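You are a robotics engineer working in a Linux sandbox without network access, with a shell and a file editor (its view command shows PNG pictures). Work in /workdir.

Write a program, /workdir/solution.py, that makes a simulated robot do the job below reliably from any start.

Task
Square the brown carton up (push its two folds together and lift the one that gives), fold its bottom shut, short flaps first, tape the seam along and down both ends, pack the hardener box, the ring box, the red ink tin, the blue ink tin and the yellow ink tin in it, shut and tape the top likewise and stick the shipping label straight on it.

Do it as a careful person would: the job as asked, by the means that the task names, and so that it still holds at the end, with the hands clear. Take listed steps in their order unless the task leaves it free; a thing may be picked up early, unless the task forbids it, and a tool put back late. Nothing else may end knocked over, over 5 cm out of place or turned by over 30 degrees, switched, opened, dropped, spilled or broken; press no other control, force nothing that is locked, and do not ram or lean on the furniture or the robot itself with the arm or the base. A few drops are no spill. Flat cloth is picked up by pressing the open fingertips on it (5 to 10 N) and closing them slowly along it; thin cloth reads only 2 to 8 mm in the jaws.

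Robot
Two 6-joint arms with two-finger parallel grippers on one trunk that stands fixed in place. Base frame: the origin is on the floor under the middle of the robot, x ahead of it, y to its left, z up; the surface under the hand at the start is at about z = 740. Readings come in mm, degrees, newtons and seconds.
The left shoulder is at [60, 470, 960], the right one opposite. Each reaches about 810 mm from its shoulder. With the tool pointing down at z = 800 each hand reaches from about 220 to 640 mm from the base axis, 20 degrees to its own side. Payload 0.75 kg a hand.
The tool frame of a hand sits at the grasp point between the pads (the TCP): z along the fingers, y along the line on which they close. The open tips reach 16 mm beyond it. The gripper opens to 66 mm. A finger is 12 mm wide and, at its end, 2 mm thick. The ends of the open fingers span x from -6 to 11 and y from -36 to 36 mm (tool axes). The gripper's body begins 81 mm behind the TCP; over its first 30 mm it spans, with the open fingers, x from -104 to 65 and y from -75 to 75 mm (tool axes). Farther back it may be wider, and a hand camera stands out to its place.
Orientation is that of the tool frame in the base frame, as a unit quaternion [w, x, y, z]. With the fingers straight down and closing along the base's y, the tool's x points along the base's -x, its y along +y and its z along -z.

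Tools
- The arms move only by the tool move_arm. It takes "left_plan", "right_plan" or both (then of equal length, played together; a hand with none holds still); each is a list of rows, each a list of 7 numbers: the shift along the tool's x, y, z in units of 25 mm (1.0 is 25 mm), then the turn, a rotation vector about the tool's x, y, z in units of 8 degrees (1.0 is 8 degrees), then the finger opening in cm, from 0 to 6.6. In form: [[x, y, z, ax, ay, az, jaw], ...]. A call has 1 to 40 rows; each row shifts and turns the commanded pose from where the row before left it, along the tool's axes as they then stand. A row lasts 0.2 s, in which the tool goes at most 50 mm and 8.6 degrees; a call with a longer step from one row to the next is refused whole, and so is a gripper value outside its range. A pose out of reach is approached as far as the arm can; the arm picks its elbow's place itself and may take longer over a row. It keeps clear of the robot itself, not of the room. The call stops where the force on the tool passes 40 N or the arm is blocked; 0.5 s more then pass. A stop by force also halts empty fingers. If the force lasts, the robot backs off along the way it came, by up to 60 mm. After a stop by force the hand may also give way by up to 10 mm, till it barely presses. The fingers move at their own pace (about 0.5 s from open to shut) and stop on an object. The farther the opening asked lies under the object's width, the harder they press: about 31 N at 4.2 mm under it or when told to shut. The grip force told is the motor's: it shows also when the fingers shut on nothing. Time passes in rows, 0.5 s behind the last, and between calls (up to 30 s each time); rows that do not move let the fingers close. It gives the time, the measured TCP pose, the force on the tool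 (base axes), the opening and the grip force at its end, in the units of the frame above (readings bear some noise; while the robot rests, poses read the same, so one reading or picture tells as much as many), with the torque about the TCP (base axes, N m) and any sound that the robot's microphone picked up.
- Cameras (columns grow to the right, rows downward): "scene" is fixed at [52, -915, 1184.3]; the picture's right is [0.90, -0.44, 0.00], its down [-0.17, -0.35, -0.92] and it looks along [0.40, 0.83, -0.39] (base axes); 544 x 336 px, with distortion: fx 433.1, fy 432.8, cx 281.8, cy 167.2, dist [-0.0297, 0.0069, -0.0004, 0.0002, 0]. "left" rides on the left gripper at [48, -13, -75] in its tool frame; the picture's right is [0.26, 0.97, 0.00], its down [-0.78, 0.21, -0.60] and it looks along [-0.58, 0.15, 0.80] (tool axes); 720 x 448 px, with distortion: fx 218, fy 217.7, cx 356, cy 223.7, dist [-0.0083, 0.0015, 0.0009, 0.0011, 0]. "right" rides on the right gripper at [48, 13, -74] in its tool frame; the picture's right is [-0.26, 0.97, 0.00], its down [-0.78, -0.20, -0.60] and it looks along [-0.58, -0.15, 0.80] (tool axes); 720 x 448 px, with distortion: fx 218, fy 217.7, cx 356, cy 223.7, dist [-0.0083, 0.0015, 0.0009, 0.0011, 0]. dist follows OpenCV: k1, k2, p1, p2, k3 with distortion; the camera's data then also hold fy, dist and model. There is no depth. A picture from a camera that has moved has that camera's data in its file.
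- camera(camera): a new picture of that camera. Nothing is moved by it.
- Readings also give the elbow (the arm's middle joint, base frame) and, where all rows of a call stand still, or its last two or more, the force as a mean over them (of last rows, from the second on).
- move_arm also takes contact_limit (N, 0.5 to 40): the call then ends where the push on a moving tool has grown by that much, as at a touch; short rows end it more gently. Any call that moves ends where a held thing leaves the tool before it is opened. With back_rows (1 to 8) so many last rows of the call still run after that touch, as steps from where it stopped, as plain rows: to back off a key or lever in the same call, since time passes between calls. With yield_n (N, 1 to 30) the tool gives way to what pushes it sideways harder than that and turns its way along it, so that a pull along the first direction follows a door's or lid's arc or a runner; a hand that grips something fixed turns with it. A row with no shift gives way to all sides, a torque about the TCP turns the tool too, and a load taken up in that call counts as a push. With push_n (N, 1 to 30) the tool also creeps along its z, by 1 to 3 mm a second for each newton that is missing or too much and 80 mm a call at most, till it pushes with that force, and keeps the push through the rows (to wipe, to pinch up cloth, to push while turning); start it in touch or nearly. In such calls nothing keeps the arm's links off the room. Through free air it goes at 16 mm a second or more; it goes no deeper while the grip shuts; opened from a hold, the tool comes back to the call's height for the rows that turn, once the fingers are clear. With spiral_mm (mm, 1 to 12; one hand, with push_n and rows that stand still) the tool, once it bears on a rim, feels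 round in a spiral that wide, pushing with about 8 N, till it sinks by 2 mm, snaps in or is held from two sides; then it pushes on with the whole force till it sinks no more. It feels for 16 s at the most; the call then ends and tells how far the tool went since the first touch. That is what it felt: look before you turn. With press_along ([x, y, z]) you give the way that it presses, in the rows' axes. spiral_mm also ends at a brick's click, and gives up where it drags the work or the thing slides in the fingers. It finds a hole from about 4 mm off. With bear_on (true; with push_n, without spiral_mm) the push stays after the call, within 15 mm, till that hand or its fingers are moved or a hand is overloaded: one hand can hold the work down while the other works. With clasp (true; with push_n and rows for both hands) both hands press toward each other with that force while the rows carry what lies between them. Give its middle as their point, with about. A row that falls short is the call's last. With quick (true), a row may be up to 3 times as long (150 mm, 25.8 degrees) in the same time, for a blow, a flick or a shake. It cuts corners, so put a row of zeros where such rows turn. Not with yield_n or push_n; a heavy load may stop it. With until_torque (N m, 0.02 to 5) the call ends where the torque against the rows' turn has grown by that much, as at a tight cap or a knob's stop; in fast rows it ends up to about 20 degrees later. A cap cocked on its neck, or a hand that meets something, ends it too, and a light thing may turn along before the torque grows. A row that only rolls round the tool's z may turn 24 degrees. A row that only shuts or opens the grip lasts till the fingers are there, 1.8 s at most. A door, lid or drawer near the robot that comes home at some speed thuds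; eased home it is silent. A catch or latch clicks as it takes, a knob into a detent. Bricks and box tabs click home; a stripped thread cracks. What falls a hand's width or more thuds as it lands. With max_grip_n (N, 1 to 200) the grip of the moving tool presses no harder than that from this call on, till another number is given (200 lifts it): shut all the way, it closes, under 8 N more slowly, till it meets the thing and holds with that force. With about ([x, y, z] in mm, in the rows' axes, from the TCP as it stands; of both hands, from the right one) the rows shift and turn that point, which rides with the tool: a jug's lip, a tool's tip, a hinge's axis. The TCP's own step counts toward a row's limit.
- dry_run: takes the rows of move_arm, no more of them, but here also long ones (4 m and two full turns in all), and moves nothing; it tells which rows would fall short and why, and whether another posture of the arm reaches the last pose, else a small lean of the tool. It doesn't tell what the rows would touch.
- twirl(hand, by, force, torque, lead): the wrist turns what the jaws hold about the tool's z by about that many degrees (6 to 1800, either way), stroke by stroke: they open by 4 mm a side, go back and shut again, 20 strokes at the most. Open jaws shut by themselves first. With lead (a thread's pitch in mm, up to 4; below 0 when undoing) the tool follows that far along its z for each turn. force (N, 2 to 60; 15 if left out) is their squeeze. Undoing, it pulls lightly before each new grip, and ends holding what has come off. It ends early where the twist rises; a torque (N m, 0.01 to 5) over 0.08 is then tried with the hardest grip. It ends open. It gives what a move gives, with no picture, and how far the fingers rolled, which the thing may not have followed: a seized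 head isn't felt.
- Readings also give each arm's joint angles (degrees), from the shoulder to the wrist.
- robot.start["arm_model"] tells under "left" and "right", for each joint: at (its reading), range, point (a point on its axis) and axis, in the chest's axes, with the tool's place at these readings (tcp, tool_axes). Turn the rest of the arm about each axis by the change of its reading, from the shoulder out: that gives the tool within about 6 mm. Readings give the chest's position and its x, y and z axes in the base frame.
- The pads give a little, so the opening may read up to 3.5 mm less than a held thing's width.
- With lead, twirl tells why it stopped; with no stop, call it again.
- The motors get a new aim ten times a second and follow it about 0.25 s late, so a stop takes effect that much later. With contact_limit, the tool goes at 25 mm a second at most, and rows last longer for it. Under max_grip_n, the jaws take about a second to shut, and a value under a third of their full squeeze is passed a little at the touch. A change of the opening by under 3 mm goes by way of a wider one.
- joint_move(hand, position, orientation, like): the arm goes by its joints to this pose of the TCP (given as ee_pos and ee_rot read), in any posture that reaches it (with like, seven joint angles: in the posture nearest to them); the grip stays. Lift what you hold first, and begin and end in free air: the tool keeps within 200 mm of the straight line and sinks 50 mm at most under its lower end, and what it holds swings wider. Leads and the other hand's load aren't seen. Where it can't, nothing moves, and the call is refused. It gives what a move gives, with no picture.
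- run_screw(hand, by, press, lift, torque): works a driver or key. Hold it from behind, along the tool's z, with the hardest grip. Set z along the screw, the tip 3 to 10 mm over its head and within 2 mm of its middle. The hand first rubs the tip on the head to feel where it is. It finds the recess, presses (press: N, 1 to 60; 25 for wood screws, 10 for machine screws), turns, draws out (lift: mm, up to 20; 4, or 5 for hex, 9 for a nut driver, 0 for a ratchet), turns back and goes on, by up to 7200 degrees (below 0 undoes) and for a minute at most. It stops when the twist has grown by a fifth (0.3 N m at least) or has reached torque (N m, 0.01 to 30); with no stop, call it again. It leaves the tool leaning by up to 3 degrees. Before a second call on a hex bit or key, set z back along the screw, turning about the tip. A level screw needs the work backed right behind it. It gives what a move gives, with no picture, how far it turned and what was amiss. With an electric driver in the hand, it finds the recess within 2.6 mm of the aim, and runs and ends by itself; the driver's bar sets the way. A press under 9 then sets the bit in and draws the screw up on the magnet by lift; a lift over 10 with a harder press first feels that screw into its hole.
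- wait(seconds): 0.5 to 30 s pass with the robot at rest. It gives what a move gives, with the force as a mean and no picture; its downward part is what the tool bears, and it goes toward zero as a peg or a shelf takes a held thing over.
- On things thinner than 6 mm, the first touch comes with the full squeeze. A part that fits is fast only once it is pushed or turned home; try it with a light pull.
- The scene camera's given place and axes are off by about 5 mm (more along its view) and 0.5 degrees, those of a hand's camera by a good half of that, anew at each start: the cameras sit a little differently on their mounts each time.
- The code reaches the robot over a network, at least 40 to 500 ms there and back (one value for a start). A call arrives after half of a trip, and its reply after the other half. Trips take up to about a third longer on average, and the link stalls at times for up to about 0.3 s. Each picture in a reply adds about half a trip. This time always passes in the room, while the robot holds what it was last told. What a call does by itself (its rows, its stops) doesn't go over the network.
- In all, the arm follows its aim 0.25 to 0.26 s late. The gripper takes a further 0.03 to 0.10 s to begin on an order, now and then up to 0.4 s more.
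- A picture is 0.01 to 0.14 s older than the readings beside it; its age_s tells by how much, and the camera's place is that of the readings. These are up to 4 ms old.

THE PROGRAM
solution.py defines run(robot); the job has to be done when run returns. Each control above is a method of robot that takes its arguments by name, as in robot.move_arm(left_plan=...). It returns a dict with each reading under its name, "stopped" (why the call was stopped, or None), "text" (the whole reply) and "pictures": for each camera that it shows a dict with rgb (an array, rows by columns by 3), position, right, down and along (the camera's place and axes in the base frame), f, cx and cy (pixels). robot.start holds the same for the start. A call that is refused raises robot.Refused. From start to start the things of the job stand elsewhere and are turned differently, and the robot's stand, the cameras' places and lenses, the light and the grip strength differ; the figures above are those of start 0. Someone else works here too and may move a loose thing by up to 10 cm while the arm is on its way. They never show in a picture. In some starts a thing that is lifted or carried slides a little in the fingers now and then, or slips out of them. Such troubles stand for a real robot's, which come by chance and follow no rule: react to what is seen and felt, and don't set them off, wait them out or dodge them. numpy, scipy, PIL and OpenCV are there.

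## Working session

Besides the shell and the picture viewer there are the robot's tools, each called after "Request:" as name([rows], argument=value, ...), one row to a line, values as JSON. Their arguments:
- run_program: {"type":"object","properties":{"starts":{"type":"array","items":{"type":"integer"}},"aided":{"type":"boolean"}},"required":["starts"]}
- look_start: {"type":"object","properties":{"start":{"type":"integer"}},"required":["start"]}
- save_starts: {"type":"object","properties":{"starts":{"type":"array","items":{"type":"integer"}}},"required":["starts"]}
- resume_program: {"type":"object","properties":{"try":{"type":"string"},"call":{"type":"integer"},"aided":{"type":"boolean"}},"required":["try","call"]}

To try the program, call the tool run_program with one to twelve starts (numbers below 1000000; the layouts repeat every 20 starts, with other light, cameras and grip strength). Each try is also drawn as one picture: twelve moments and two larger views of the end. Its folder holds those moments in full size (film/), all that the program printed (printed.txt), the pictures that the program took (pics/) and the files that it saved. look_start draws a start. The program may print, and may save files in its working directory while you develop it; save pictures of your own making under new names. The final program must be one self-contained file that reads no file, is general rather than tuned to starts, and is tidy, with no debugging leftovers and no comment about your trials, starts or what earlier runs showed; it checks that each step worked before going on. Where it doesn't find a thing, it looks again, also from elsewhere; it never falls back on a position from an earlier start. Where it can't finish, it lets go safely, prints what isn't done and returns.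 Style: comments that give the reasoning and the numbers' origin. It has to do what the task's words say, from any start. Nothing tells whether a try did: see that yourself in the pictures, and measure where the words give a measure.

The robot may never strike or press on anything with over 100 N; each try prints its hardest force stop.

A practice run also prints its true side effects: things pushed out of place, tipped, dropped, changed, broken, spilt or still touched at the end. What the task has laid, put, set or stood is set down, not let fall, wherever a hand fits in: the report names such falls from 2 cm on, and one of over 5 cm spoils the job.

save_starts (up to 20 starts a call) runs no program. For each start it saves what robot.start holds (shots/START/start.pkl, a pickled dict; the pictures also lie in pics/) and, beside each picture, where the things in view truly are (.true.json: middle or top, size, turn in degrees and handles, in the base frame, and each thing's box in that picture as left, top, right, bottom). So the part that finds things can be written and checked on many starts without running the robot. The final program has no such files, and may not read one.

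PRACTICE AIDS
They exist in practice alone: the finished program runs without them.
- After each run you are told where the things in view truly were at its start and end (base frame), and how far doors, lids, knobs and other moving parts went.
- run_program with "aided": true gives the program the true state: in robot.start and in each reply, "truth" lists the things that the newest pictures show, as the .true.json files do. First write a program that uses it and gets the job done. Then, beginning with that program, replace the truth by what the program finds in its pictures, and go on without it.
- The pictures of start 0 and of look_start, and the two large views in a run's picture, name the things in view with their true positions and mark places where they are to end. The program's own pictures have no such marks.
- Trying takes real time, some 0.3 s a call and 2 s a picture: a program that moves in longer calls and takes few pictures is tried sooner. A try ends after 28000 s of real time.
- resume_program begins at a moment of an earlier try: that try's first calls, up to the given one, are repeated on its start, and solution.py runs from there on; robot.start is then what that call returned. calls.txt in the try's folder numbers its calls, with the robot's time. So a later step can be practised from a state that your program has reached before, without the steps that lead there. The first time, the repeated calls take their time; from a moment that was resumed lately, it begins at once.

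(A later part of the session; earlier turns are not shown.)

```bash
cd /workdir; cat src/c_view.py src/d_room.py src/e_carton.py src/f_fit.py
```

```text
# ----------------------------------------------------------------------------------------------
# Pictures
# ----------------------------------------------------------------------------------------------

# A finger as its hand's camera sees it: z, half width and thickness of some sections. The rail
# that carries the fingers covers the picture from this part of its height on.
FINGER = [(17, 8, 3), (-10, 16, 13), (-28, 22, 22), (-40, 26, 29), (-52, 28, 32), (-76, 20, 34)]
RAIL_ROW = 0.9
SPHERE = np.array([unit((x, y, z)) for x in (-1, 0, 1) for y in (-1, 0, 1) for z in (-1, 0, 1) if x or y or z])

# Paints once the table is white: hue, its tolerance, least and greatest saturation, least and
# greatest brightness (the table's is 1). The limits lie midway between a thing and its ground.
PAINTS = {"card": (32, 9, 0.18, 0.55, 0.25, 9), "taped card": (32, 10, 0.18, 9, 0.22, 9),
          "tape": (32, 9, 0.52, 9, 0.15, 9), "orange": (20, 8, 0.42, 9, 0.2, 9),
          "red": (356, 13, 0.22, 9, 0.2, 9), "yellow": (50, 10, 0.25, 9, 0.4, 9),
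          "blue": (224, 16, 0.27, 9, 0.62, 9), "green": (145, 30, 0.25, 9, 0.12, 9),
          "dark": (0, 999, -9, 0.45, -9, 0.62), "light": (0, 999, -9, 0.15, 0.6, 9)}


def ramp(x, middle, width):
    return np.clip((x - middle) / width + 0.5, 0, 1)


class View:
    """One picture with its lens and the pose of its camera (x right, y down, z along)."""

    def __init__(self, rig, camera, picture):
        self.rgb = np.ascontiguousarray(picture["rgb"])
        self.height, self.width = self.rgb.shape[:2]
        self.focal = vec(picture["f"], picture.get("fy", picture["f"]))
        self.centre = vec(picture["cx"], picture["cy"])
        self.dist = np.array(picture.get("dist", np.zeros(5)), float)
        self.told = camera_pose(picture)
        self.rig, self.camera = rig, camera
        self.arm = rig.arms.get(camera)
        if self.arm:
            self.q = self.arm.q
            self.crept = forward(camera, self.q).inv() @ self.told @ self.arm.eye.inv()     # since its reading
        self.place()
        self.free = self.uncovered()
        self.paints = {}

    def paint(self, name):
        """How surely each pixel shows a paint, from 0 to 1."""
        if name not in self.paints:
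            hue, tolerance, pale, deep, dark, bright = PAINTS[name]
            rgb = cv2.GaussianBlur(np.float32(self.rgb / self.rig.white[self.camera]), (0, 0), 0.6)
            h, s, v = cv2.split(cv2.cvtColor(rgb, cv2.COLOR_RGB2HSV))
            self.paints[name] = np.minimum.reduce([
                ramp(np.abs(wrap(h - hue)), tolerance, -5), ramp(s, pale, 0.16), ramp(s, deep, -0.1),
                ramp(v, dark, 0.15), ramp(v, bright, -0.15)])
        return self.paints[name]

    def place(self):
        """Put the camera where the calibration, as it now stands, has it."""
        if self.arm:
            self.tool = self.arm.true(self.q) @ self.crept
            self.pose = self.tool @ self.arm.eye @ self.rig.mounts[self.camera]
        else:
            self.pose = self.told @ self.rig.mounts[self.camera]

    def uncovered(self):
        """1 where no part of the robot is in the way."""
        free = np.ones((self.height, self.width), np.float32)
        for arm in self.rig.arms.values():
            if arm is self.arm:
                free[int(RAIL_ROW * self.height):] = 0
                for side in (-1, 1):
                    self.fill(free, self.tool @ [(x, side * (arm.width / 2 + y), z) for z, half, thick in FINGER
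                                                 for x in (-half, half) for y in (-1, thick)], 0)
                continue
            for ball in balls_of(arm):
                if (ball[:3] - self.pose.p) @ self.pose.R[:, 2] > 2 * ball[3]:
                    self.fill(free, ball[:3] + (ball[3] + 8) * SPHERE, 0)
        return free

    def fill(self, image, points, value, scale=1.0):
        """Paint the outline of a convex body into an image of `scale` times the picture's size."""
        pixels = self.project(points)
        pixels = (pixels[pixels[:, 0] > -9e3] + 0.5) * scale - 0.5
        if len(pixels) > 2:
            cv2.fillConvexPoly(image, cv2.convexHull(np.int32(np.round(pixels * 16))), value, shift=4)

    def project(self, points, pose=None):
        """Pixels of base-frame points. Points behind the camera land far outside the picture."""
        c = (pose or self.pose).inv() @ np.asarray(points, float)
        xy = np.clip(c[..., :2] / np.maximum(c[..., 2:], 1e-3), -20, 20)
        x, y = xy[..., 0], xy[..., 1]
        k1, k2, p1, p2, k3 = self.dist
        r2 = np.minimum(x * x + y * y, 5.0)
        gain = 1 + r2 * (k1 + r2 * (k2 + r2 * k3))
        bent = np.stack([x * gain + 2 * p1 * x * y + p2 * (r2 + 2 * x * x),
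                         y * gain + p1 * (r2 + 2 * y * y) + 2 * p2 * x * y], -1)
        return np.where(c[..., 2:] > 1, bent * self.focal + self.centre, -1e4)

    def rays(self, pixels, pose=None):
        K = np.array([[self.focal[0], 0, self.centre[0]], [0, self.focal[1], self.centre[1]], [0, 0, 1]])
        xy = cv2.undistortPoints(np.asarray(pixels, float).reshape(-1, 1, 2), K, self.dist)[:, 0]
        return np.column_stack([xy, np.ones(len(xy))]) @ (pose or self.pose).R.T

    def on_plane(self, pixels, point, normal=Z, pose=None):
        """Where the rays through pixels meet a plane."""
        rays, eye = self.rays(pixels, pose), (pose or self.pose).p
        return eye + rays * ((point - eye) @ normal / (rays @ normal))[:, None]

    def at_height(self, pixels, z, pose=None):
        return self.on_plane(pixels, z * Z, Z, pose)

    def inside(self, pixels, margin=2):
        return ((pixels[..., 0] >= margin) & (pixels[..., 0] < self.width - 1 - margin)
                & (pixels[..., 1] >= margin) & (pixels[..., 1] < self.height - 1 - margin))


def sample(image, pixels):
    """The image's values at pixels (any shape x 2), interpolated."""
    flat = np.asarray(pixels, np.float32).reshape(-1, 2)
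    parts = [cv2.remap(image, flat[i:i + 30000, None], None, cv2.INTER_LINEAR,
                       borderMode=cv2.BORDER_REPLICATE) for i in range(0, len(flat), 30000)]
    return np.concatenate(parts).reshape(pixels.shape[:-1] + image.shape[2:])


# ----------------------------------------------------------------------------------------------
# Clearance: the arms are sets of balls, everything else a set of blocks.
# ----------------------------------------------------------------------------------------------

def block(frame, x, y, z):
    """A block from its extents along a frame's axes, as (pose of its middle, half sizes)."""
    low, high = np.sort(np.array([x, y, z], float), axis=1).T
    return frame @ Pose((low + high) / 2), (high - low) / 2


TABLE_BLOCK = block(Pose(), (0, 1500), (-1500, 1500), (TABLE - 300, TABLE))
STAND_BLOCK = block(Pose(), (-300, 170), (-700, 700), (500, 833))


def hand_balls(side, opening):
    """x, y, z and radius in the tool frame, measured in pictures of one hand by the other.
    The first FINGER_BALLS of them are the fingers."""
    balls = []
    for z, half_width, r in ((12, 7, 2.5), (3, 10, 4), (-10, 14, 6.5), (-28, 20, 10), (-52, 27, 14)):
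        balls += [(a * (half_width - r), b * (opening / 2 + r), z, r) for a in (-1, 1) for b in (-1, 1)]
    balls += [(x, y, -86, 14) for x in (-7, 7) for y in np.linspace(-65, 65, 9)]
    balls += [(x, y, z, 16) for x, z in ((-99, -111), (-104, -119), (-76, -122), (-78, -129)) for y in (-11, 11)]
    balls += [(-52, 0, -125, 16), (-12, 0, -115, 33), (30, 0, -90, 12), (52, 13 * MIRROR[side], -82, 14),
              (0, 0, -160, 38), (0, 0, -HAND, 40)]
    return np.array(balls, float)


FINGER_BALLS = 20


def arm_balls(side, q, opening, held=None):
    """The balls of the hand, of what it holds and of the two links, in the base frame."""
    tool, points, _ = chain(side, q)
    balls = hand_balls(side, opening)
    if held is not None:
        balls = np.vstack([balls, held])
    links = np.vstack([np.linspace(points[3], points[2], 7)[1:], np.linspace(points[2], points[1], 6)[1:4]])
    return np.vstack([np.column_stack([tool @ balls[:, :3], balls[:, 3]]),
                      np.column_stack([links, np.full(len(links), 40.0)])])


def gap_to_blocks(balls, blocks):
    if not blocks:
        return np.inf
    middles = np.array([pose.p for pose, _ in blocks])
    turns = np.array([pose.R for pose, _ in blocks])
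    halves = np.array([half for _, half in blocks])
    beyond = np.abs((balls[None, :, :3] - middles[:, None]) @ turns) - halves[:, None]
    distance = np.linalg.norm(np.maximum(beyond, 0), axis=2) + np.minimum(beyond.max(2), 0)
    return (distance - balls[:, 3]).min()


def gap_between(balls, others):
    distance = np.linalg.norm(balls[:, None, :3] - others[None, :, :3], axis=2)
    return (distance - balls[:, None, 3] - others[None, :, 3]).min()


def ease(arm, poses, blocks, opening=OPEN, held=None, touched=(), others=None, near=None):
    """How freely an arm passes through tool poses: the least of its gaps (mm) and joint margins
    (degrees), with the joint angles at the first pose. The fingers may meet the `touched` blocks.
    Of the two wrist postures it takes the better, or the one nearest to `near`."""
    first = inverse(arm.side, poses[0], near)
    flipped = np.r_[first[:3], wrap(first[3] + 180), -first[4], wrap(first[5] + 180)]
    best = None
    for start in ([first, flipped] if near is None else [first]):
        track = [start]
        for pose in poses[1:]:
            q = inverse(arm.side, pose, track[-1])
            track.append(track[-1] + wrap(q - track[-1]))
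        # With the wrist straight, its two rolls line up and must spin to follow a small turn.
        margin = min(min(joint_margin(q - arm.offsets) - 4, abs(q[4])) for q in track)
        if best is None or margin > best[0] + 10 or margin > best[0] < 10:
            best = margin, track
    room, track = best
    for q in track:
        if room < -30:
            break
        balls = arm_balls(arm.side, q, opening, held)
        room = min(room, gap_to_blocks(balls, [STAND_BLOCK, *blocks]),
                   gap_to_blocks(balls[FINGER_BALLS:], [TABLE_BLOCK, *touched]))
        if others is not None:
            room = min(room, gap_between(balls, others) - 10)
    return room, track[0]


# About how far the hand's farthest part goes (mm) for each degree of each joint.
SWEEP = vec(10, 10, 8, 3.5, 3.8, 2)


def route(start, end, gap, wanted=25.0):
    """Joint angles (one row for each arm) to pass on the way from start to end so that gap(q)
    stays over `wanted`; near the two ends it may be as small as it is there. Two trees of free
    moves grow till they meet."""
    ends = [(q, gap(q) - 2) for q in (start, end)]
    if gap(end) < 0:
        raise Trouble("an arm has no room where it should go")

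    def apart(a, b):
        return np.linalg.norm((a - b) * SWEEP, axis=-1).max(-1)

    def clear(q):
        return gap(q) >= min(wanted, *(there + 0.1 * apart(q, at) for at, there in ends))

    def reach(a, b):
        last = a
        for q in np.linspace(a, b, int(apart(a, b) / 15) + 2)[1:]:
            if not clear(q):
                return last, False
            last = q
        return b, True

    if reach(start, end)[1]:
        return [end]
    chance = np.random.default_rng(0)
    trees = [[start]], [[end]]
    for k in range(1500):
        spread = min(10 + k / 3, 90)
        low = np.clip(np.minimum(start, end) - spread, JOINT_MIN + 12, JOINT_MAX - 6)
        high = np.clip(np.maximum(start, end) + spread, JOINT_MIN + 12, JOINT_MAX - 6)
        aim = chance.uniform(low, high)
        for tree in (trees[k % 2], trees[1 - k % 2]):
            branch = tree[np.argmin(apart(np.array([branch[-1] for branch in tree]), aim))]
            aim, met = reach(branch[-1], aim)
            tree.append(branch + [aim])
        if met:
            rest, way = trees[0][-1][1:] + trees[1][-1][-2::-1], [start]
            while rest:
                skip = next((i for i in range(len(rest) - 1, 0, -1) if reach(way[-1], rest[i])[1]), 0)
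                way.append(rest[skip])
                rest = rest[skip + 1:]
            return way[1:]
    raise Trouble("an arm finds no free way")


def balls_of(arm, q=None):
    q = arm.q if q is None else q
    return arm_balls(arm.side, q + arm.offsets, max(arm.jaw, arm.width), arm.held)


def travel(rig, blocks, **ends):
    """Take one or both arms through free air to poses or to joint angles."""
    arms = [rig.arms[side] for side in ends]
    end = np.array([arm.joints_for(e) if isinstance(e, Pose) else e for arm, e in zip(arms, ends.values())])
    resting = [balls_of(arm) for arm in rig.arms.values() if arm not in arms]
    blocks = [TABLE_BLOCK, STAND_BLOCK, *blocks]

    def gap(joints):
        moving = [balls_of(arm, q) for arm, q in zip(arms, joints)]
        return min(gap_to_blocks(np.vstack(moving), blocks), gap_between(*moving, *resting) - 10)

    way = route(np.array([arm.goal_q for arm in arms]), end, gap)
    stopped = rig.move(**{side: [joints[k] for joints in way] for k, side in enumerate(ends)})
    if stopped:
        raise Trouble(f"an arm was stopped on its way ({stopped})")


def attitude(lean, azimuth, spin):
    """The tool pointing down, its x turned to the heading `spin`, then leaned so that its body
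    goes toward the heading `azimuth`."""
    return rot(heading(azimuth + 90), lean) @ axes(-Z, heading(spin))


def touching(point, R, contact=TIP * Z):
    """The tool pose of orientation R that brings the tool's point `contact` to a place."""
    return Pose(point - R @ contact, R)


def best(options, what, least=0.0):
    """Of options that each begin with their room, the roomiest."""
    choice = max(options, key=lambda option: option[0], default=(-np.inf,))
    note(what, choice)
    if choice[0] < least:
        raise Trouble(f"there is no room to {what}")
    return choice[1:]


# ----------------------------------------------------------------------------------------------
# The carton, squared up
# ----------------------------------------------------------------------------------------------

BOARD = 3.5
HALF_LENGTH, HALF_WIDTH = 113.75, 83.3      # to the walls' outer faces
SHORT_HINGE, LONG_HINGE = 46.5, 50.5        # from the middle to the flaps' creases
HALF_HEIGHT = LONG_HINGE + BOARD / 2        # to the outer face of a shut end
FLAP = 80.0
ENDS, FLANKS = (0, 1), (2, 3)               # its walls, facing +x, -x, +y and -y


class Carton:
    """Its frame sits in its middle, x along its length and z toward the end that is worked on.
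    The angles of that end's flaps are `upper` (0 open, 90 shut); `shear` turns the end walls."""

    name = "carton"

    def __init__(self, pose, upper=(0, 0, 0, 0), lower=(0, 0, 0, 0), shear=0.0):
        self.pose, self.upper, self.lower, self.shear = pose, np.array(upper, float), lower, shear

    def but(self, **changes):
        return Carton(**{**vars(self), **changes})

    def wall(self, k):
        """A frame in the middle of a wall, x pointing outward."""
        if k in ENDS:
            return self.pose @ Pose((HALF_LENGTH - BOARD / 2) * heading(180 * k), rot_z(180 * k + self.shear))
        return self.pose @ Pose((HALF_WIDTH - BOARD / 2) * heading(180 * k + 90 + self.shear), rot_z(180 * k + 90))

    def flap(self, k, angle, upper=True):
        """A frame in the middle of a flap's crease: x out of its outer face, z toward its edge."""
        hinge = SHORT_HINGE if k in ENDS else LONG_HINGE
        return self.wall(k) @ Pose(R=rot_x(0 if upper else 180)) @ Pose(hinge * Z, rot_y(-angle))

    def wall_block(self, k):
        half, high = (HALF_WIDTH - 2, SHORT_HINGE) if k in ENDS else (HALF_LENGTH - 2, LONG_HINGE)
        return block(self.wall(k), (-BOARD / 2, BOARD / 2), (-half, half), (-high, high))

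    def flap_block(self, k, upper=True):
        half = 76.5 if k in ENDS else 106.5
        frame = self.flap(k, (self.upper if upper else self.lower)[k], upper)
        return block(frame, (-BOARD / 2, BOARD / 2), (-half, half), (0, FLAP))

    @property
    def blocks(self):
        return [part for k in range(4) for part in (self.wall_block(k), self.flap_block(k), self.flap_block(k, False))]


# ----------------------------------------------------------------------------------------------
# Finding things: a model's outline is laid on the edges of its paint in several pictures.
# ----------------------------------------------------------------------------------------------

CUBE = np.array([(x, y, z) for x in (-1, 1) for y in (-1, 1) for z in (-1, 1)], float)


def corners(a_block):
    return a_block[0] @ (CUBE * a_block[1])


def drum(x, y, radius, heights):
    return np.array([(x + radius * cos(a), y + radius * sin(a), z) for z in heights for a in range(0, 360, 15)])


def hidden(eye, points, blocks):
    """Whether a block stands between the eye and each point."""
    behind = np.zeros(points.shape[:-1], bool)
    for pose, half in blocks:
        start = pose.inv() @ eye
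        way = pose.inv() @ points - start + 1e-9
        a, b = (-half - start) / way, (half - start) / way
        enters, leaves = np.minimum(a, b).max(-1), np.maximum(a, b).min(-1)
        behind |= (enters < leaves) & (leaves > 0) & (enters < 0.99)
    return behind


class Outline:
    """Points on the outline of some convex solids in a view, and the paint's edge near each,
    sought `reach` mm to both sides. `open` tells the points in sight, `found` those with an edge."""

    def __init__(self, view, solids, paint, reach, blocks=()):
        self.view = view
        vertices = np.vstack(solids)
        pixels = view.project(vertices)
        cover = np.zeros(view.free.shape, np.float32)
        rows, first = [np.zeros((0, 5))], 0
        for solid in solids:
            own = pixels[first:first + len(solid)]
            view.fill(cover, solid, 1)
            if own.min() > -9e3:
                hull = cv2.convexHull(np.float32(own), returnPoints=False)[:, 0]
                for i, j in zip(hull, np.roll(hull, -1)):
                    side = own[j] - own[i]
                    count = int(np.clip(np.linalg.norm(side) / 6, 1, 40))
                    outward = unit(vec(side[1], -side[0]) + 1e-9)
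                    rows.append([(first + i, first + j, (k + 0.5) / count, *outward) for k in range(count)])
            first += len(solid)
        rows = np.vstack(rows + [np.zeros(5)])
        self.ends, self.share, self.normal = rows[:, :2].astype(int), rows[:, 2:3], rows[:, 3:]
        points = self.points(vertices)
        at = view.project(points)
        self.open = (view.inside(at, 5) & (sample(cover, at + 2.5 * self.normal) < 0.3)
                     & (sample(cover, at - 1.5 * self.normal) > 0.5) & (sample(view.free, at) > 0.99)
                     & ~hidden(view.pose.p, points, blocks))
        self.mm = np.linalg.norm(points - view.pose.p, axis=1) / view.focal[0]      # per pixel
        offset, self.found = self.seek(at, view.paint(paint), np.clip(reach / self.mm, 3, 50))
        self.found &= self.open
        self.edge = at + offset[:, None] * self.normal
        if reach < 8:
            self.edge += self.sharpen()[:, None] * self.normal

    def points(self, vertices):
        return (1 - self.share) * vertices[self.ends[:, 0]] + self.share * vertices[self.ends[:, 1]]

    def seek(self, at, paint, reach):
        """Along each normal, where the paint drops most from one stretch to the next."""
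        span = 24 if reach.mean() < 8 else 12
        steps = np.arange(-30 - span, 30 + span) + 0.5
        line = at[:, None] + (steps * reach[:, None] / 30)[..., None] * self.normal[:, None]
        usable = self.view.inside(line) & (sample(self.view.free, line) > 0.99)

        def stretches(values):
            sums = np.cumsum(np.pad(values, ((0, 0), (1, 0))), axis=1)
            return (sums[:, span:] - sums[:, :-span]) / span

        means, sight = stretches(sample(paint, line)), stretches(usable)
        drop = (means[:, :-span] - means[:, span:]) * (sight[:, :-span] + sight[:, span:] > 1.99)
        best = np.argmax(drop - 0.2 * np.abs(np.linspace(-1, 1, 61)), axis=1)
        return (best - 30) * reach / 30, (drop[np.arange(len(at)), best] > 0.5) & (best % 60 > 0)

    def sharpen(self):
        """The last fraction of a pixel: where the colour is halfway from inside to outside."""
        steps = np.arange(-2.75, 3, 0.5)
        colours = sample(np.float32(self.view.rgb), self.edge[:, None] + steps[:, None] * self.normal[:, None])
        inner, outer = colours[:, :2].mean(1), colours[:, -2:].mean(1)
        change = inner - outer
        part = ((colours - outer[:, None]) * change[:, None]).sum(2) / ((change ** 2).sum(1)[:, None] + 1)
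        return np.clip(part, 0, 1).sum(1) * 0.5 - 3

    def misses(self, vertices):
        """Pixels from the model's outline to the edges found."""
        at = self.view.project(self.points(vertices)[self.found])
        return ((at - self.edge[self.found]) * self.normal[self.found]).sum(1)


def fit(parts, start, spread, blocks=(), reaches=(25, 15, 9, 5, 4)):
    """The numbers at which a model suits the views best, and the share of its outline in sight
    that then lies on an edge. parts(numbers) lists views, paint and solids for each of its parts;
    `spread` is how far each number may be expected to lie from `start`."""
    start, spread = np.array(start, float), np.array(spread, float)
    change = np.zeros(len(start))
    for reach in reaches:
        outlines = [[Outline(view, solids, paint, reach, blocks) for view in views]
                    for views, paint, solids in parts(start + change * spread)]
        scale = max(0.7, reach / 6)

        def misses(trial):
            shapes = [np.vstack(solids) for _, _, solids in parts(start + trial * spread)]
            return np.concatenate([o.misses(shape) for shape, group in zip(shapes, outlines) for o in group])

        def cost(trial):
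            # Stray edges count less and less. Neighbouring points err alike, hence the 0.4.
            m = misses(trial)
            return np.r_[0.4 * np.sign(m) * np.sqrt(np.log1p((m / scale) ** 2)), trial]

        change = least_squares(cost, change, method="lm", max_nfev=6 * (len(start) + 1),
                               xtol=1e-3, ftol=1e-3).x
    in_sight = sum(o.open.sum() for group in outlines for o in group)
    return start + change * spread, (np.abs(misses(change)) < 2).sum() / max(in_sight, 12)


class Plan:
    """A paint as seen from above on a level plane: from -1 (absent in all views) to 1."""

    CELL = 3.0

    def __init__(self, views, paint, z, x=(130, 760), y=(-820, 520), blocks=()):
        xs, ys = np.meshgrid(np.arange(*x, self.CELL), np.arange(*y, self.CELL), indexing="ij")
        self.points = np.stack([xs, ys, np.full(xs.shape, z)], -1)
        votes, weights = np.zeros(xs.shape), np.full(xs.shape, 0.1)
        for view in views:
            pixels, ray = view.project(self.points), view.pose.p - self.points
            # Steep views count more: in them an error of height or of tilt shifts things least.
            weight = (view.inside(pixels) * sample(view.free, pixels) * ray[..., 2] ** 2 / (ray ** 2).sum(-1)
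                      * ~hidden(view.pose.p, self.points, [STAND_BLOCK, *blocks]))
            votes += weight * (2 * sample(view.paint(paint), pixels) - 1)
            weights += weight
        self.image = np.float32(votes / weights)

    def match(self, faces, yaws, rim=20):
        """x, y and yaw at which convex faces with a bare rim round them suit best, and how well."""
        half = int((max(np.linalg.norm(face[:, :2], axis=1).max() for face in faces) + rim) / self.CELL) + 1
        padded, best = np.pad(self.image, half), (None, -9)
        for yaw in yaws:
            inner = np.zeros((2 * half + 1,) * 2, np.float32)
            for face in faces:
                cells = (face @ rot_z(yaw).T)[:, 1::-1] / self.CELL + half
                cv2.fillConvexPoly(inner, cv2.convexHull(np.int32(np.round(cells))), 1)
            size = 2 * int(rim / self.CELL) + 1
            outer = cv2.dilate(inner, cv2.getStructuringElement(cv2.MORPH_ELLIPSE, (size, size))) - inner
            score = cv2.matchTemplate(padded, (inner / inner.sum() - outer / outer.sum()) / 2, cv2.TM_CCORR)
            if score.max() > best[1]:
                best = vec(*self.points[np.unravel_index(score.argmax(), score.shape)][:2], yaw), score.max()
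        return best
```

```bash
cd /workdir; cat src/g_things.py src/h_survey.py src/i_items.py
```

```text
# ----------------------------------------------------------------------------------------------
# The things on the table
# ----------------------------------------------------------------------------------------------

def on_table(x, y, yaw, height=0.0):
    return Pose((x, y, TABLE + height), rot_z(yaw))


def slab(x, y, z):
    return corners(block(Pose(), x, y, z))


def flat_solids():
    """The flat carton. Its frame sits on the table under the middle of the front wall, x from the
    left fold (-110) to the right one (270). The two end walls slope by 2 degrees. Its dark cut
    edges make it look 0.8 mm larger all round than it is."""
    solids, rim = [], 0.8 * CUBE * (1, 1, 0)
    for left, length, z, rise, hinge in ((-110, 220, 0, 0, LONG_HINGE), (50, 220, 8.8, 0, LONG_HINGE),
                                         (-110, 160, 3.5, 5.3, SHORT_HINGE), (110, 160, 0, 5.3, SHORT_HINGE)):
        frame = Pose((left, 0, z), rot_y(-atan2(rise, length)))
        solids += [frame @ (slab((0, length), (-hinge, hinge), (0, BOARD)) + rim),
                   frame @ (slab((BOARD, length - BOARD), (-hinge - FLAP, hinge + FLAP), (0, BOARD)) + rim)]
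    return solids


FLAT = flat_solids()


class Thing:
    """A rigid thing. `looks` lists its paints, each with the solids that wear it; `body` lists
    the extents of the blocks that it fills. Its frame sits under it, on what it stands on."""

    def __init__(self, name, looks, body, yaws=(0,)):
        self.name, self.looks, self.body, self.yaws = name, looks, body, yaws
        self.pose = None

    @property
    def blocks(self):
        return [block(self.pose, *extents) for extents in self.body]

    @property
    def size(self):
        return np.ptp(np.array(self.body[0], float), axis=1)

    def fitted(self, views, pose, blocks=(), spread=(15, 15, 0, 0, 0, 10), **options):
        """Its pose near a given one, and how well that agrees with the views. `spread` is how far
        it may lie off along and about the base's axes."""
        spread = np.array(spread, float) * [1, 1, 1, 1, 1, len(self.yaws) > 1]
        free = spread > 0

        def placed(numbers):
            change = np.zeros(6)
            change[free] = numbers
            return pose.moved(change[:3]).turned(from_rotvec(change[3:]))

        numbers, agreement = fit(
            lambda numbers: [(views, paint, [placed(numbers) @ s for s in solids]) for paint, solids in self.looks],
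            np.zeros(free.sum()), spread[free], [STAND_BLOCK, *blocks], **options)
        return placed(numbers), agreement

    def sought(self, views, blocks=(), **area):
        """Its pose anywhere in an area of the table, and how well that agrees with the views."""
        paint, solids = self.looks[0]
        height = np.mean([solid[:, 2].max() if np.ptp(solid[:, 2]) < 50 else solid[:, 2].mean() for solid in solids])
        place, _ = Plan(views, paint, TABLE + height, blocks=blocks, **area).match(solids, self.yaws, rim=12)
        return self.fitted(views, on_table(*place), blocks, reaches=(15, 9, 5, 4))


def flat_carton():
    return Thing("carton", [("card", FLAT)], [((-110, 270), (-130.5, 130.5), (0, 12.3))], range(-180, 0, 3))


def small_box(name, paint, length, width, height):
    extents = (-length / 2, length / 2), (-width / 2, width / 2), (0, height)
    return Thing(name, [(paint, [slab(*extents)])], [extents], range(-90, 90, 6))


def ink_tin(paint):
    """51 mm across and 40 high; its lid is coloured out to a radius of 22.5."""
    return Thing(f"{paint} ink tin", [(paint, [drum(0, 0, 22.5, [40])])], [((-25.5, 25.5), (-25.5, 25.5), (0, 40))])


def tape_gun():
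    """Lying on its side, with the roller over the origin and the handle toward -x."""
    red = [drum(-105.5, 59, 35.5, [55]), slab((-292, -162), (23, 45), (14, 44))]
    body = [((-160, -51), (5, 113), (0, 58)), ((-292, -160), (23, 65), (0, 46)), ((-60, 12), (-12, 40), (0, 56))]
    return Thing("tape gun", [("red", red)], body, range(-180, 180, 5))


def label_feeder():
    """The origin lies under the label's middle; the label's free end points along -y."""
    deck = [slab((-59, -38), (-27, 79), (75, 75)), slab((38, 59), (-27, 79), (75, 75)), slab((-59, 59), (57, 79), (75, 75))]
    return Thing("label feeder", [("dark", deck), ("light", [slab((-38, 38), (-57, 57), (75, 75))])],
                 [((-60, 60), (-33, 85), (0, 75)), ((-38, 38), (-57, -33), (73, 77))], range(-180, 180, 5))


def leaflet():
    """A card that leans back by 28 degrees from the origin, known by its two lowest pictures."""
    face = Pose(R=rot_y(-62))
    pictures = [face @ slab((13, 80), (-148, -56), (0, 0)),
                face @ [(87, 115, 0), (67, 54, 0), (41, 54, 0), (14, 85, 0), (36, 146, 0), (62, 146, 0)]]
    steps = [((z * 0.53, 193), (-210, 210), (z, z + 53)) for z in range(0, 265, 53)]
    return Thing("leaflet", [("taped card", pictures)], steps, range(-30, 31, 4))


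# ----------------------------------------------------------------------------------------------
# Survey and calibration
# ----------------------------------------------------------------------------------------------

# The ends of the open fingers as the hands' own cameras show them.
FINGER_ENDS = [np.array([(x, side * (OPEN / 2 + y), z) for z, xs, ys in ((18.5, (-3, 7.1), (1, 2.5)), (-14, (-9.4, 15), (1, 12.3)))
                         for x in xs for y in ys]) for side in (-1, 1)]


def whiten(rig, views):
    """Take the light grey table as each camera's white."""
    spots = np.array([(x, y, TABLE) for x in range(320, 600, 10) for y in range(-700, 350, 10)])
    for camera in rig.white:
        colours = []
        for view in views:
            if view.camera == camera:
                pixels = view.project(spots)
                colours.append(sample(view.rgb, pixels)[view.inside(pixels) & (sample(view.free, pixels) > 0.99)])
        colours = np.vstack(colours)
        low, high = colours.min(1), colours.max(1)
        rig.white[camera] = np.median(colours[(low > 0.75 * high) & (low > 90) & (high < 250)], axis=0)


def portrait(views):
    """The fingers against a bright ground: each pixel at its brightest in the views of one hand."""
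    view = copy.copy(views[0])
    view.rgb, view.paints = np.max([v.rgb for v in views], axis=0), {}
    view.free = np.ones_like(view.free)
    return view


def calibrate(rig, views, place):
    """Fit the errors of joints and camera mounts, with the flat carton's place, to its outline.
    The spreads are the sizes that such errors are said to have."""
    joints, sag, base, mount = [1.2] * 3 + [2.5] * 3, [0.1, 0.15, 0.5, 0.3], [5, 5, 5, 0.3, 0.3], [2, 2, 3] + [0.2] * 3
    spread = [30, 30, 8] + 2 * (joints + sag + base + mount) + [5, 5, 10, 0.5, 0.5, 0.5]

    portraits = [portrait([view for view in views if view.camera == side]) for side in SIDES]

    def parts(numbers):
        _, left, right, scene = np.split(numbers, [3, 24, 45])
        for arm, own in ((rig.left, left), (rig.right, right)):
            arm.offsets, arm.sag = own[:6], np.r_[0, own[6:10], 0]
            arm.base = Pose(own[10:13]).turned(from_rotvec(np.r_[own[13:15], 0]), SHOULDER[arm.side])
            rig.mounts[arm.side] = Pose(own[15:18], from_rotvec(own[18:]))
        rig.mounts["scene"] = Pose(scene[:3], from_rotvec(scene[3:]))
        for view in views + portraits:
            view.place()
        return ([(views, "card", [on_table(*numbers[:3]) @ solid for solid in FLAT])]
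                + [([view], "dark", [view.tool @ end for end in FINGER_ENDS]) for view in portraits])

    numbers, agreement = fit(parts, np.r_[place, np.zeros(48)], spread, [STAND_BLOCK],
                             reaches=(45, 30, 20, 12, 7, 4, 4))
    parts(numbers)
    return numbers[:3], agreement


def table_corner(views):
    """A frame in the table's near left corner, x along its left edge."""
    plan = Plan(views, "light", TABLE, x=(60, 760), y=(-820, 800))
    light = plan.image > 0
    near = np.argmax(light.mean(1) > 0.3 * light.mean(1).max())
    left = np.argmax(np.cumsum((light[near:].mean(0) - 0.5) * (plan.points[0, :, 1] > 200)))
    # Tiles keep each piece of the outline ahead of the cameras.
    tiles = [slab((x, x + 100), (y - 100, y), (0, 0)) for x, y in [(x, 0) for x in range(100, 500, 100)]
             + [(0, y) for y in range(0, -1100, -100)]]
    numbers, _ = fit(lambda numbers: [(views, "light", [on_table(*numbers) @ tile for tile in tiles])],
                     [*plan.points[near, left, :2], 0], [20, 20, 2], [STAND_BLOCK], reaches=(25, 12, 6))
    return on_table(*numbers)


# Tool places (x, y, z) and attitudes from which the hands see the whole table. They differ in
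# every joint, so that the calibration can tell the joints' errors apart.
SURVEY = {"left": [(250, 50, 1000, 15, 150, 180), (250, 300, 950, 60, 90, 150), (450, 250, 1050, 15, 330, 90),
                   (500, 250, 1000, 60, 60, 60), (250, -50, 900, 60, 60, 60), (400, 250, 1050, 30, 180, 0),
                   (350, -50, 1000, 30, 180, 330), (250, 200, 1000, 60, 180, 330)],
          "right": [(500, -300, 950, 15, 180, 60), (450, -200, 1000, 45, 270, 150), (300, -150, 900, 45, 90, 270),
                    (350, -300, 950, 60, 150, 270), (200, -300, 1050, 45, 180, 0), (350, -650, 1100, 0, 0, 180),
                    (220, -580, 1000, 55, 240, 230), (350, -550, 1050, 45, 270, 150)]}
# Until they are found, low things may be anywhere and the leaflet anywhere at the back.
UNKNOWN = [block(Pose(), (0, 900), (-900, 900), (700, 830)), block(Pose(), (620, 900), (-600, 100), (700, 1020))]
SIGHT = rot_y(-8) @ Z       # the middle of the part of a hand's picture that the fingers leave free


class Bench:
    """What is where on the table."""

    def __init__(self, rig):
        self.rig = rig
        self.hardener = small_box("hardener box", "orange", 120, 36, 32)
        self.ring_box = small_box("ring box", "green", 75, 56, 24)
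        self.tins = [ink_tin(paint) for paint in ("red", "blue", "yellow")]
        self.items = [self.ring_box, *self.tins, self.hardener]
        self.carton, self.gun, self.feeder, self.leaflet = flat_carton(), tape_gun(), label_feeder(), leaflet()
        self.table = None
        self.packed = []

    def blocks(self, *without):
        things = [self.carton, self.gun, self.feeder, self.leaflet, *self.items]
        return [part for thing in things if thing.pose and thing not in (*without, *self.packed) for part in thing.blocks]

    def inset(self, point):
        """How far a point lies inside the table's near and left edges."""
        x, y, _ = self.table.inv() @ point
        return min(x, -y)

    def survey(self):
        rig, views = self.rig, []
        for places in zip(*SURVEY.values()):
            travel(rig, UNKNOWN, **{side: Pose(place[:3], attitude(*place[3:])) for side, place in zip(SIDES, places)})
            views += [rig.look(side) for side in SIDES]
        views.append(rig.look("scene"))
        whiten(rig, views)
        place, _ = Plan(views, "card", TABLE + 10).match(FLAT, self.carton.yaws)
        place, agreement = calibrate(rig, views, place)
        note("calibration", (agreement,))
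        if agreement < 0.75:
            raise Trouble("the flat carton was not seen clearly")
        self.carton.pose, self.table = on_table(*place), table_corner(views)
        # The gun and the red tin share a colour, as do the leaflet's pictures and the carton.
        left, right, back = dict(y=(-250, 560)), dict(x=(130, 850), y=(-850, -250)), dict(x=(place[0] + 170, 950))
        for thing, area in [(self.leaflet, back), (self.feeder, left), (self.gun, right), *[(i, left) for i in self.items]]:
            thing.pose, agreement = thing.sought(views, **area)
            if agreement < 0.35:
                self.find(thing, **area)

    def viewpoint(self, arm, target, azimuth, lean, distance, others=None):
        """Joint angles at which a hand's camera looks at a point, from about the given side."""
        options, blocks = [], self.blocks()
        for swerve, tilt, spin, nearer in product((0, -30, 30, -60, 60), (0, -15, 15), range(0, 360, 90), (0, 60)):
            R = attitude(lean + tilt, azimuth + swerve, azimuth + swerve + spin)
            pose = touching(target - (distance - nearer) * R @ SIGHT, R, arm.eye.p)
            room, q = ease(arm, [pose], blocks, held=arm.held, others=others)
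            cost = (abs(swerve) + 2 * abs(tilt) + nearer / 2 + spin % 180 / 3 + np.abs(q - arm.q).max() / 5) / 20
            options.append((min(room, 20) - cost, q))
        return best(options, "look", -10)[0]

    def view_from(self, arm, target, azimuth, lean, distance):
        others = balls_of(self.rig.right if arm is self.rig.left else self.rig.left)
        travel(self.rig, self.blocks(), **{arm.side: self.viewpoint(arm, target, azimuth, lean, distance, others)})
        return self.rig.look(arm.side)

    def find(self, thing, **area):
        """Look for a thing from several sides, round where it was last seen."""
        middle = thing.blocks[0][0].p
        arm = self.rig.left if middle[1] > -50 else self.rig.right
        home = SHOULDER[arm.side] - middle
        area = area or dict(x=(middle[0] - 220, middle[0] + 220), y=(middle[1] - 300, middle[1] + 300))
        views = []
        for swerve in (0, 70, -70):
            views.append(self.view_from(arm, middle, atan2(home[1], home[0]) + swerve, 30, 380))
            pose, agreement = thing.sought(views, self.blocks(thing), **area)
            if agreement > 0.4:
                thing.pose = pose
                return
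        raise Trouble(f"the {thing.name} was not found")

    def stayed(self, thing, views, within=8.0):
        """Bring a thing's pose up to date from close by. False if it is not where it was."""
        before = thing.pose
        pose, agreement = thing.fitted(views, before, self.blocks(thing))
        note(thing.name, (agreement, pose.p - before.p))
        if agreement < 0.4:
            self.find(thing)
            return False
        thing.pose = pose
        return np.linalg.norm(pose.p - before.p) < within and abs(wrap(pose.yaw - before.yaw)) < within


# ----------------------------------------------------------------------------------------------
# Picking and placing the five items, which all stand on the left arm's side
# ----------------------------------------------------------------------------------------------

PAD = vec(2, 0, 8)      # the point between the fingers that is brought to an item's middle


def item_grasp(item, lean, spin):
    """The tool in an item's frame: across its width, near its top, leaning along its length."""
    return touching(max(item.size[2] - 12, 15) * Z, attitude(lean, spin, spin), PAD)


def item_balls(item, grasp):
    length, width, height = item.size
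    r = min(width, height) / 2
    middles = [(x, y, height / 2) for x in np.linspace(r - length / 2, length / 2 - r, 4) for y in (r - width / 2, width / 2 - r)]
    return np.column_stack([grasp.inv() @ middles, np.full(len(middles), r + 1)])


def holds(arm, item):
    return abs(arm.width - item.size[1] + 1.5) < 5


def pick(bench, item, leans):
    """Lift an item off the table. Gives the tool's pose in the item's frame."""
    rig, arm = bench.rig, bench.rig.left
    spins = range(0, 360, 30 if item in bench.tins else 180)
    for _ in range(6):
        options = []
        for lean, spin in product(leans, spins):
            grasp = item_grasp(item, lean, spin)
            room, q = ease(arm, [(item.pose @ grasp).moved(h * Z) for h in (80, 40, 0)], bench.blocks(item))
            options.append((min(room, 15) - abs(lean) / 20 - np.abs(q - arm.q).max() / 100, grasp, q))
        grasp, q = best(options, f"take the {item.name}", -5)
        arm.jaw = OPEN
        travel(rig, bench.blocks(), left=q)
        if not bench.stayed(item, [rig.look("left")]):
            continue
        rig.move(left=(item.pose @ grasp).moved(32 * Z), step=20)
        rig.settle(arm)
        rig.move(left=item.pose @ grasp, step=10)
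        rig.settle(arm)
        if np.linalg.norm(arm.pose.p - (item.pose @ grasp).p) < 6:
            rig.grip(arm, 0, max_grip_n=20)
        if holds(arm, item):
            # The jaws centre the item between them; the other two ways it stays where it stood.
            grasp = grasp @ Pose(((item.pose @ grasp).inv() @ arm.pose).p * (1, 0, 1))
            rig.move(left=arm.goal.moved(65 * Z), step=15)
            if holds(arm, item):
                arm.held = item_balls(item, grasp)
                return grasp
        rig.grip(arm, OPEN)
        rig.move(left=q)
    raise Trouble(f"the {item.name} could not be picked up")


def set_down(rig, item, pose, grasp, rise):
    """Lower a held item to a pose from right above it, let go and draw the fingers up."""
    arm = rig.left
    rig.settle(arm, within=1.5)
    rig.move(left=(pose @ grasp).moved(8 * Z), step=10)
    rig.settle(arm, within=1.5)
    rig.move(left=Press(pose @ grasp, -Z), step=4)
    item.pose, arm.held = pose, None
    rig.grip(arm, min(item.size[1] + 9, OPEN))
    rig.move(left=arm.pose.moved(30 * Z), step=10)
    rig.move(left=(pose @ grasp).moved(rise * Z), step=25)


def lost(bench, item):
    """After a carry: whether the item has slipped out. If so, it is looked for."""
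    arm = bench.rig.left
    if holds(arm, item):
        return False
    arm.held, item.pose = None, on_table(*arm.pose.p[:2], 0)
    bench.rig.grip(arm, OPEN)
    bench.rig.move(left=arm.pose.moved(30 * Z))
    bench.find(item)
    return True


def free_spot(bench, item, least_y):
    """A place left of least_y, in easy reach, with room for the fingers all round the item."""
    blocks, options = bench.blocks(item), []
    for x, y, turn in product(range(220, 600, 15), range(int(least_y), 500, 15), (0, 60, -60)):
        pose = on_table(x, y, item.pose.yaw + turn)
        reach = np.linalg.norm((pose.p - SHOULDER["left"])[:2])
        balls = item_balls(item, pose.inv())
        if 270 < reach < 520 and min(bench.inset(ball[:3]) - ball[3] for ball in balls) > 30:
            gap = gap_to_blocks(balls, blocks)
            options.append((min(gap, 45) - np.linalg.norm(pose.p - item.pose.p) / 50 - abs(turn) / 60, pose))
    return best(options, f"put the {item.name} aside", 5)[0]


def clear_space(bench, least_y):
    """Put the items that stand where the carton is to be worked on farther to the left."""
    rig, arm = bench.rig, bench.rig.left
    for _ in range(2 * len(bench.items)):
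        near = [item for item in bench.items if item.pose.p[1] < least_y]
        if not near:
            return
        item = max(near, key=lambda item: item.pose.p[1] - item.pose.p[0] / 2)
        grasp = pick(bench, item, (0, 15, -15, 30, -30))
        spot = free_spot(bench, item, least_y + 20)
        poses = [spot.turned(rot_z(turn)) for turn in range(0, 360, 30 if item in bench.tins else 180)]
        options = [(*ease(arm, [(pose @ grasp).moved(h * Z) for h in (65, 0)], bench.blocks(item), near=arm.q), pose)
                   for pose in poses]
        q, spot = best([(min(room, 15) - np.abs(q - arm.q).max() / 100, q, pose) for room, q, pose in options],
                       f"set the {item.name} down", -5)
        travel(rig, bench.blocks(item), left=q)
        if not lost(bench, item):
            set_down(rig, item, spot, grasp, 70)
    raise Trouble("the items could not be put aside")
```

```bash
cd /workdir; cat src/dev.py exp/p1.py tools/mock.py tools/mock_extra.py tools/lib.py build.sh
```

```text
import pickle as _pk, time as _tm
class Logged:
    """Development wrapper: logs every call."""
    def __init__(self, robot, base=0):
        self._r=robot; self.start=robot.start; self.Refused=robot.Refused; self.n=base; self.log=[]; self.truth={}
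        self._take(robot.start); self.last=robot.start; self.t0=_tm.time(); self.time=robot.start.get('time',0)
    def _take(self,r):
        if r.get('pictures'): self.fresh=r.get('truth',[])
        for t in r.get('truth',[]):
            self.truth[t['name']]=dict(t,n=self.n) if r.get('pictures') or t['name'] not in self.truth else self.truth[t['name']]
    def __getattr__(self,name):
        f=getattr(self._r,name)
        def call(**kw):
            self.n+=1
            r=f(**kw); self._take(r); self.last=r; self.time=r.get('time',self.time)
            e={k:v for k,v in r.items() if k!='pictures'}
            e['pictures']={}
            for c,p in r.get('pictures',{}).items():
                fn=f'c{self.n:03d}_{c}.png'
                if not MOCK: cv2.imwrite(fn,p['rgb'][:,:,::-1])
                e['pictures'][c]={**{k:v for k,v in p.items() if k!='rgb'},'file':fn}
            self.log.append(dict(n=self.n,call=name,kw=kw,reply=e,wall=_tm.time()-self.t0))
            for ln in r.get('text','').split('\n'):
                if 'out of reach' in ln: say(ln[:200])
            if r.get('stopped'): say('stopped:',r['stopped'])
            if r.get('heard'): say('heard',r['heard'])
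            return r
        return call
    def dump(self):
        _pk.dump(dict(start={k:v for k,v in self.start.items()},log=self.log),open('log.pkl','wb'))
np.set_printoptions(precision=1,suppress=True,linewidth=200)
DEV={}; MOCK=False; RESUME=None
def say(*a):
    r=DEV['rig'].robot; ln=' '.join([f'[{r.n} {r.time:.0f}s]',*[('%.2f'%x if isinstance(x,float) else str(x)) for x in a]])
    if MOCK: print(ln)
    else: open('dev.txt','a').write(ln+'\n')
def note(what,vals):
    say(' .',what,*[f'P{v.p.round()}z{v.R[:,2].round(2).tolist()}y{v.yaw:.0f}' if isinstance(v,Pose) else v.round() if isinstance(v,np.ndarray) and v.size>3 else v for v in vals if isinstance(v,(Pose,np.ndarray,float,int,str))])
def checkpoint(name):
    rig,bench=DEV['rig'],DEV['bench']; r=rig.robot
    if r.log and r.log[-1]['call']!='move_arm': rig.stay(rig.left)
    memo={}
    def enc(o):
        if isinstance(o,(View,Logged)): return None
        if isinstance(o,dict): return {k:enc(v) for k,v in o.items()}
        if isinstance(o,(list,tuple)): return type(o)(enc(v) for v in o)
        if type(o).__name__ in globals() and hasattr(o,'__dict__'):
            if id(o) not in memo: memo[id(o)]=m={'__class__':type(o).__name__}; m.update(enc(o.__dict__))
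            return memo[id(o)]
        return o
    _pk.dump(dict(n=r.n,truth=r.truth,dev=enc(DEV)),open(f'ck_{name}.pkl','wb'))
    say(f'CHECKPOINT {name} wall={_tm.time()-r.t0:.0f}')
def thaw(path):
    d=_pk.load(open('/workdir/runs/'+path,'rb')); memo={}
    def dec(o):
        if isinstance(o,dict) and '__class__' in o:
            if id(o) not in memo:
                memo[id(o)]=x=object.__new__(globals()[o['__class__']]); x.__dict__.update({k:dec(v) for k,v in o.items() if k!='__class__'})
            return memo[id(o)]
        if isinstance(o,dict): return {k:dec(v) for k,v in o.items()}
        if isinstance(o,(list,tuple)): return type(o)(dec(v) for v in o)
        return o
    return d,dec(d['dev'])
def gauge():
    T=DEV['rig'].robot.truth
    if 'brown carton back wall' in T:
        t=T['brown carton']; b=T['brown carton back wall']
        DEV['G']=DEV['bench'].carton.pose@Pose([1.3,0,0])@on_table(*t['centre'][:2],atan2(b['pivot'][1]-t['centre'][1],b['pivot'][0]-t['centre'][0])).inv()
def tell(tag='',cam=None):
    if MOCK: return
    rig=DEV['rig']; r=rig.robot
    for c in (cam or '').split(): rig.look(c)
    T=r.truth; s=tag+':'
    for a in rig.arms.values(): s+=f' {a.side[0].upper()} err{a.pose.p-a.goal.p} F{a.force.round()} w{a.width:.0f}'
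    def now(n):
        n='brown carton '+n
        return ('%.0f'%T[n]['now']+('' if r.n-T[n].get('n',0)<4 else '?')) if n in T else '-'
    if 'G' in DEV and 'brown carton left wall' in T:
        a,b=[DEV['G']@vec(*T[f'brown carton {k} wall']['centre']) for k in SIDES]
        s+=f" | C{((a+b)/2).round()} y{atan2(*(b-a)[1::-1]):.1f}"
        s+=' W '+now('left wall')+'/'+now('right wall')+' B '+' '.join(now(k+' bottom flap') for k in ('left','right','front','back'))+' T '+' '.join(now(k+' top flap') for k in ('left','right','front','back'))
    say(s)
def run(robot):
    if RESUME:
        d,dev=thaw(RESUME); DEV.update(dev); rig=DEV['rig']; rig.robot=Logged(robot,d['n']); rig.robot.truth={**d['truth'],**rig.robot.truth}
    else:
        DEV['rig']=rig=Rig(Logged(robot)); DEV['bench']=Bench(rig)
    try: main(DEV['bench'])
    except Exception:
        import traceback; print(traceback.format_exc()[-700:]); say(traceback.format_exc()[-700:])
    finally: rig.robot.dump()

def main(bench):
    bench.survey(); gauge(); checkpoint('survey')
    clear_space(bench,200); checkpoint('clear')
#!/usr/bin/env python3
"""mock.py starts... : run solution.py on a purely kinematic robot with blind perception."""
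import sys,os,pickle,json,glob,time
os.environ['OMP_NUM_THREADS']='1'
os.makedirs('/workdir/tmp/mock',exist_ok=True); os.chdir('/workdir/tmp/mock')
g={'__name__':'sol'}; exec(compile(open('/workdir/solution.py').read(),'/workdir/solution.py','exec'),g); g['MOCK']=True; globals().update({k:v for k,v in g.items() if not k.startswith('__')})
class Mock:
    class Refused(Exception): pass
    def __init__(self,s):
        self.start=pickle.load(open(f'/workdir/shots/{s}/start.pkl','rb')); self.t=0; self.pics=0; self.calls=0
        self.q={k:np.delete(self.start[k+'_joint angles'],2) for k in SIDES}; self.aim={k:Arm(k,self.start).aim for k in SIDES}; self.w={k:66 for k in SIDES}
        if g.get('RESUME'):
            d,dev=thaw(g['RESUME'])
            for k,a in dev['rig'].arms.items(): self.q[k]=a.q; self.aim[k]=a.aim; self.w[k]=a.width
    def reply(self):
        r=dict(self.start,stopped=None,text='',pictures={},time=self.t)
        for k in SIDES:
            P=forward(k,self.q[k]); r[k+'_ee_pos']=P.p; r[k+'_ee_rot']=np.roll(Rotation.from_matrix(P.R).as_quat(),1)
            r[k+'_joint angles']=list(np.insert(self.q[k],2,0)); r[k+'_width']=self.w[k]; r[k+'_mean force']=[0,0,0]
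        return r
    def move_arm(self,**kw):
        for k in SIDES:
            if k+'_plan' in kw: self.q[k]=DEV['rig'].arms[k].goal_q; self.w[k]=kw[k+'_plan'][-1][6]*10
        self.t+=0.8+0.2*len(kw.get('left_plan') or kw['right_plan']); self.calls+=1
        return self.reply()
    def wait(self,seconds): self.t+=seconds; return self.reply()
    def camera(self,camera): self.pics+=1; return dict(self.reply(),pictures={camera:self.start['pictures'][camera]})
def survey(b):
    D=pickle.load(open(f'/workdir/tmp/things{s}.pkl','rb')); b.table=Pose(*D['table']); b.carton.pose=on_table(*pickle.load(open(f'/workdir/tmp/cal{s}.pkl','rb'))['flat'])
    D['hardener box'],D['ring box']=D['h'],D['r']
    for t in (b.gun,b.feeder,b.leaflet,*b.items): t.pose=Pose(*D[t.name])
    travel(b.rig,UNKNOWN,**{k:Pose(v[-1][:3],attitude(*v[-1][3:])) for k,v in SURVEY.items()})
Bench.survey=survey; g['fit']=lambda parts,start,*a,**k:(np.array(start,float),1.0); g['holds']=lambda *a:True
Rig.look=lambda rig,c: rig.robot.camera(camera=c) and None
exec(open('/workdir/tools/mock_extra.py').read())
quiet='-q' in sys.argv
if quiet:
    def note(what,vals):
        if what!='look' and ' ' in what and isinstance(vals[0],float) and vals[0]<6 and vals[0]!=1: print('    low:',what,'%.1f'%vals[0])
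    g['note']=note; g['say']=lambda *a:None
for s in [int(a) for a in sys.argv[1:] if a!='-q'] or [4]:
    m=Mock(s); t=time.time(); g['run'](m); print(s,'mock: robot time %.0f s, %d calls, %d pics, cpu %.1f s'%(m.t,m.calls,m.pics,time.time()-t),flush=True)
import pickle,sys,glob,json,os
for _f in sorted(glob.glob('/workdir/src/[a-y]_*.py')): exec(compile(open(_f).read(),_f,'exec'))
np.set_printoptions(precision=1,suppress=True,linewidth=200)
def load(run):
    d=pickle.load(open(run+'/log.pkl','rb'))
    return d['start'],d['log']
def pic(run,e):
    (c,p),=e['reply']['pictures'].items()
    return c,dict(p,rgb=cv2.imread(run+'/'+p['file'])[:,:,::-1])
def aims(st,L):
    """yield (entry, {side:(q,q_aim)}) for the move calls of a whole (not resumed) run"""
    A={s:forward(s,np.delete(st[s+'_joint angles'],2)) for s in SIDES}
    for e in L:
        if e['call']!='move_arm': continue
        r=e['reply'];o={}
        for s in SIDES:
            q=np.delete(r[s+'_joint angles'],2)
            for row in e['kw'].get(s+'_plan',[]): A[s]=A[s]@Pose(vec(*row[:3])*25,from_rotvec(vec(*row[3:6])*8))
            if r['stopped']: A[s]=forward(s,q)
            o[s]=(q,inverse(s,A[s],q))
        yield e,o
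def survey_dir(s): return f'/workdir/runs/{40+s//10:03d}_start{s}'
def all_truth(st,L):
    T={}
    for r in [st]+[e['reply'] for e in L]:
        for t in r.get('truth',[]): T[(t['name'],tuple(t['centre'])) if t['name']=='ink tin' else t['name']]=t
    return T
class _Still:
    def __init__(self,st): self.start=st
def views_of(run,rig=None,want=None):
    st,L=load(run); rig=rig or Rig(_Still(st)); out=[]
    for a in rig.arms.values(): a.read(st)
    for e in L:
        if e['call']=='camera':
            if want is None or e['n'] in want:
                c,p=pic(run,e); v=View(rig,c,p); v.n=e['n']; v.truth=e['reply'].get('truth'); out.append(v)
        elif 'left_joint angles' in e['reply']:
            for a in rig.arms.values(): a.read(e['reply']); a.jaw=a.width
    return rig,out,all_truth(st,L)
def grid(ims,cols):
    h=max(i.shape[0] for i in ims); w=max(i.shape[1] for i in ims); M=np.zeros((h*-(-len(ims)//cols),w*cols,3),np.uint8)
    for k,i in enumerate(ims): M[k//cols*h:k//cols*h+i.shape[0],k%cols*w:k%cols*w+i.shape[1]]=i if i.ndim==3 else i[...,None]
    return M
def show(ims,cols,sc=1,name='/workdir/tmp/m.png'):
    cv2.imwrite(name,cv2.resize(grid(ims,cols),None,fx=sc,fy=sc,interpolation=cv2.INTER_AREA)[:,:,::-1])
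def calibrated(s):
    rig,V,T=views_of(survey_dir(s)); d=pickle.load(open(f'/workdir/tmp/cal{s}.pkl','rb')); rig.white=d['white']
    for k,a in rig.arms.items(): a.offsets,a.sag,b=d['cal'][k]; a.base=Pose(*b)
    for k,m in d['mounts'].items(): rig.mounts[k]=Pose(*m)
    for v in V: v.place()
    return rig,V,T,d['flat']
def drawn(v,parts,blocks=(),reach=4,crop=None,z=2):
    im=cv2.resize(v.rgb,None,fx=z,fy=z,interpolation=cv2.INTER_CUBIC); allp=[]
    for paint,solids in parts:
        o=Outline(v,solids,paint,reach,blocks); at=v.project(o.points(np.vstack(solids)))
        for a,e,op,f in zip(at,o.edge,o.open,o.found):
            if op: cv2.circle(im,tuple(np.int32(np.round((a+.5)*z-.5))),1,(0,255,0) if f and np.linalg.norm(a-e)<2 else (255,0,255),-1); allp.append(a)
    if crop:
        c=np.mean(allp,0) if allp else vec(360,224); x=int(np.clip(c[0]-crop/2,0,v.width-crop)*z); y=int(np.clip(c[1]-crop/2,0,v.height-crop)*z)
        im=im[y:y+int(crop*z),x:x+int(crop*z)]
    return im
#!/bin/bash
# build.sh exp/foo.py : library parts + dev wrapper + experiment -> solution.py
cd /workdir; cat src/[a-c]_*.py $(ls src/[d-y]_*.py 2>/dev/null) src/dev.py "$@" > solution.py; python3 -m py_compile solution.py
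```

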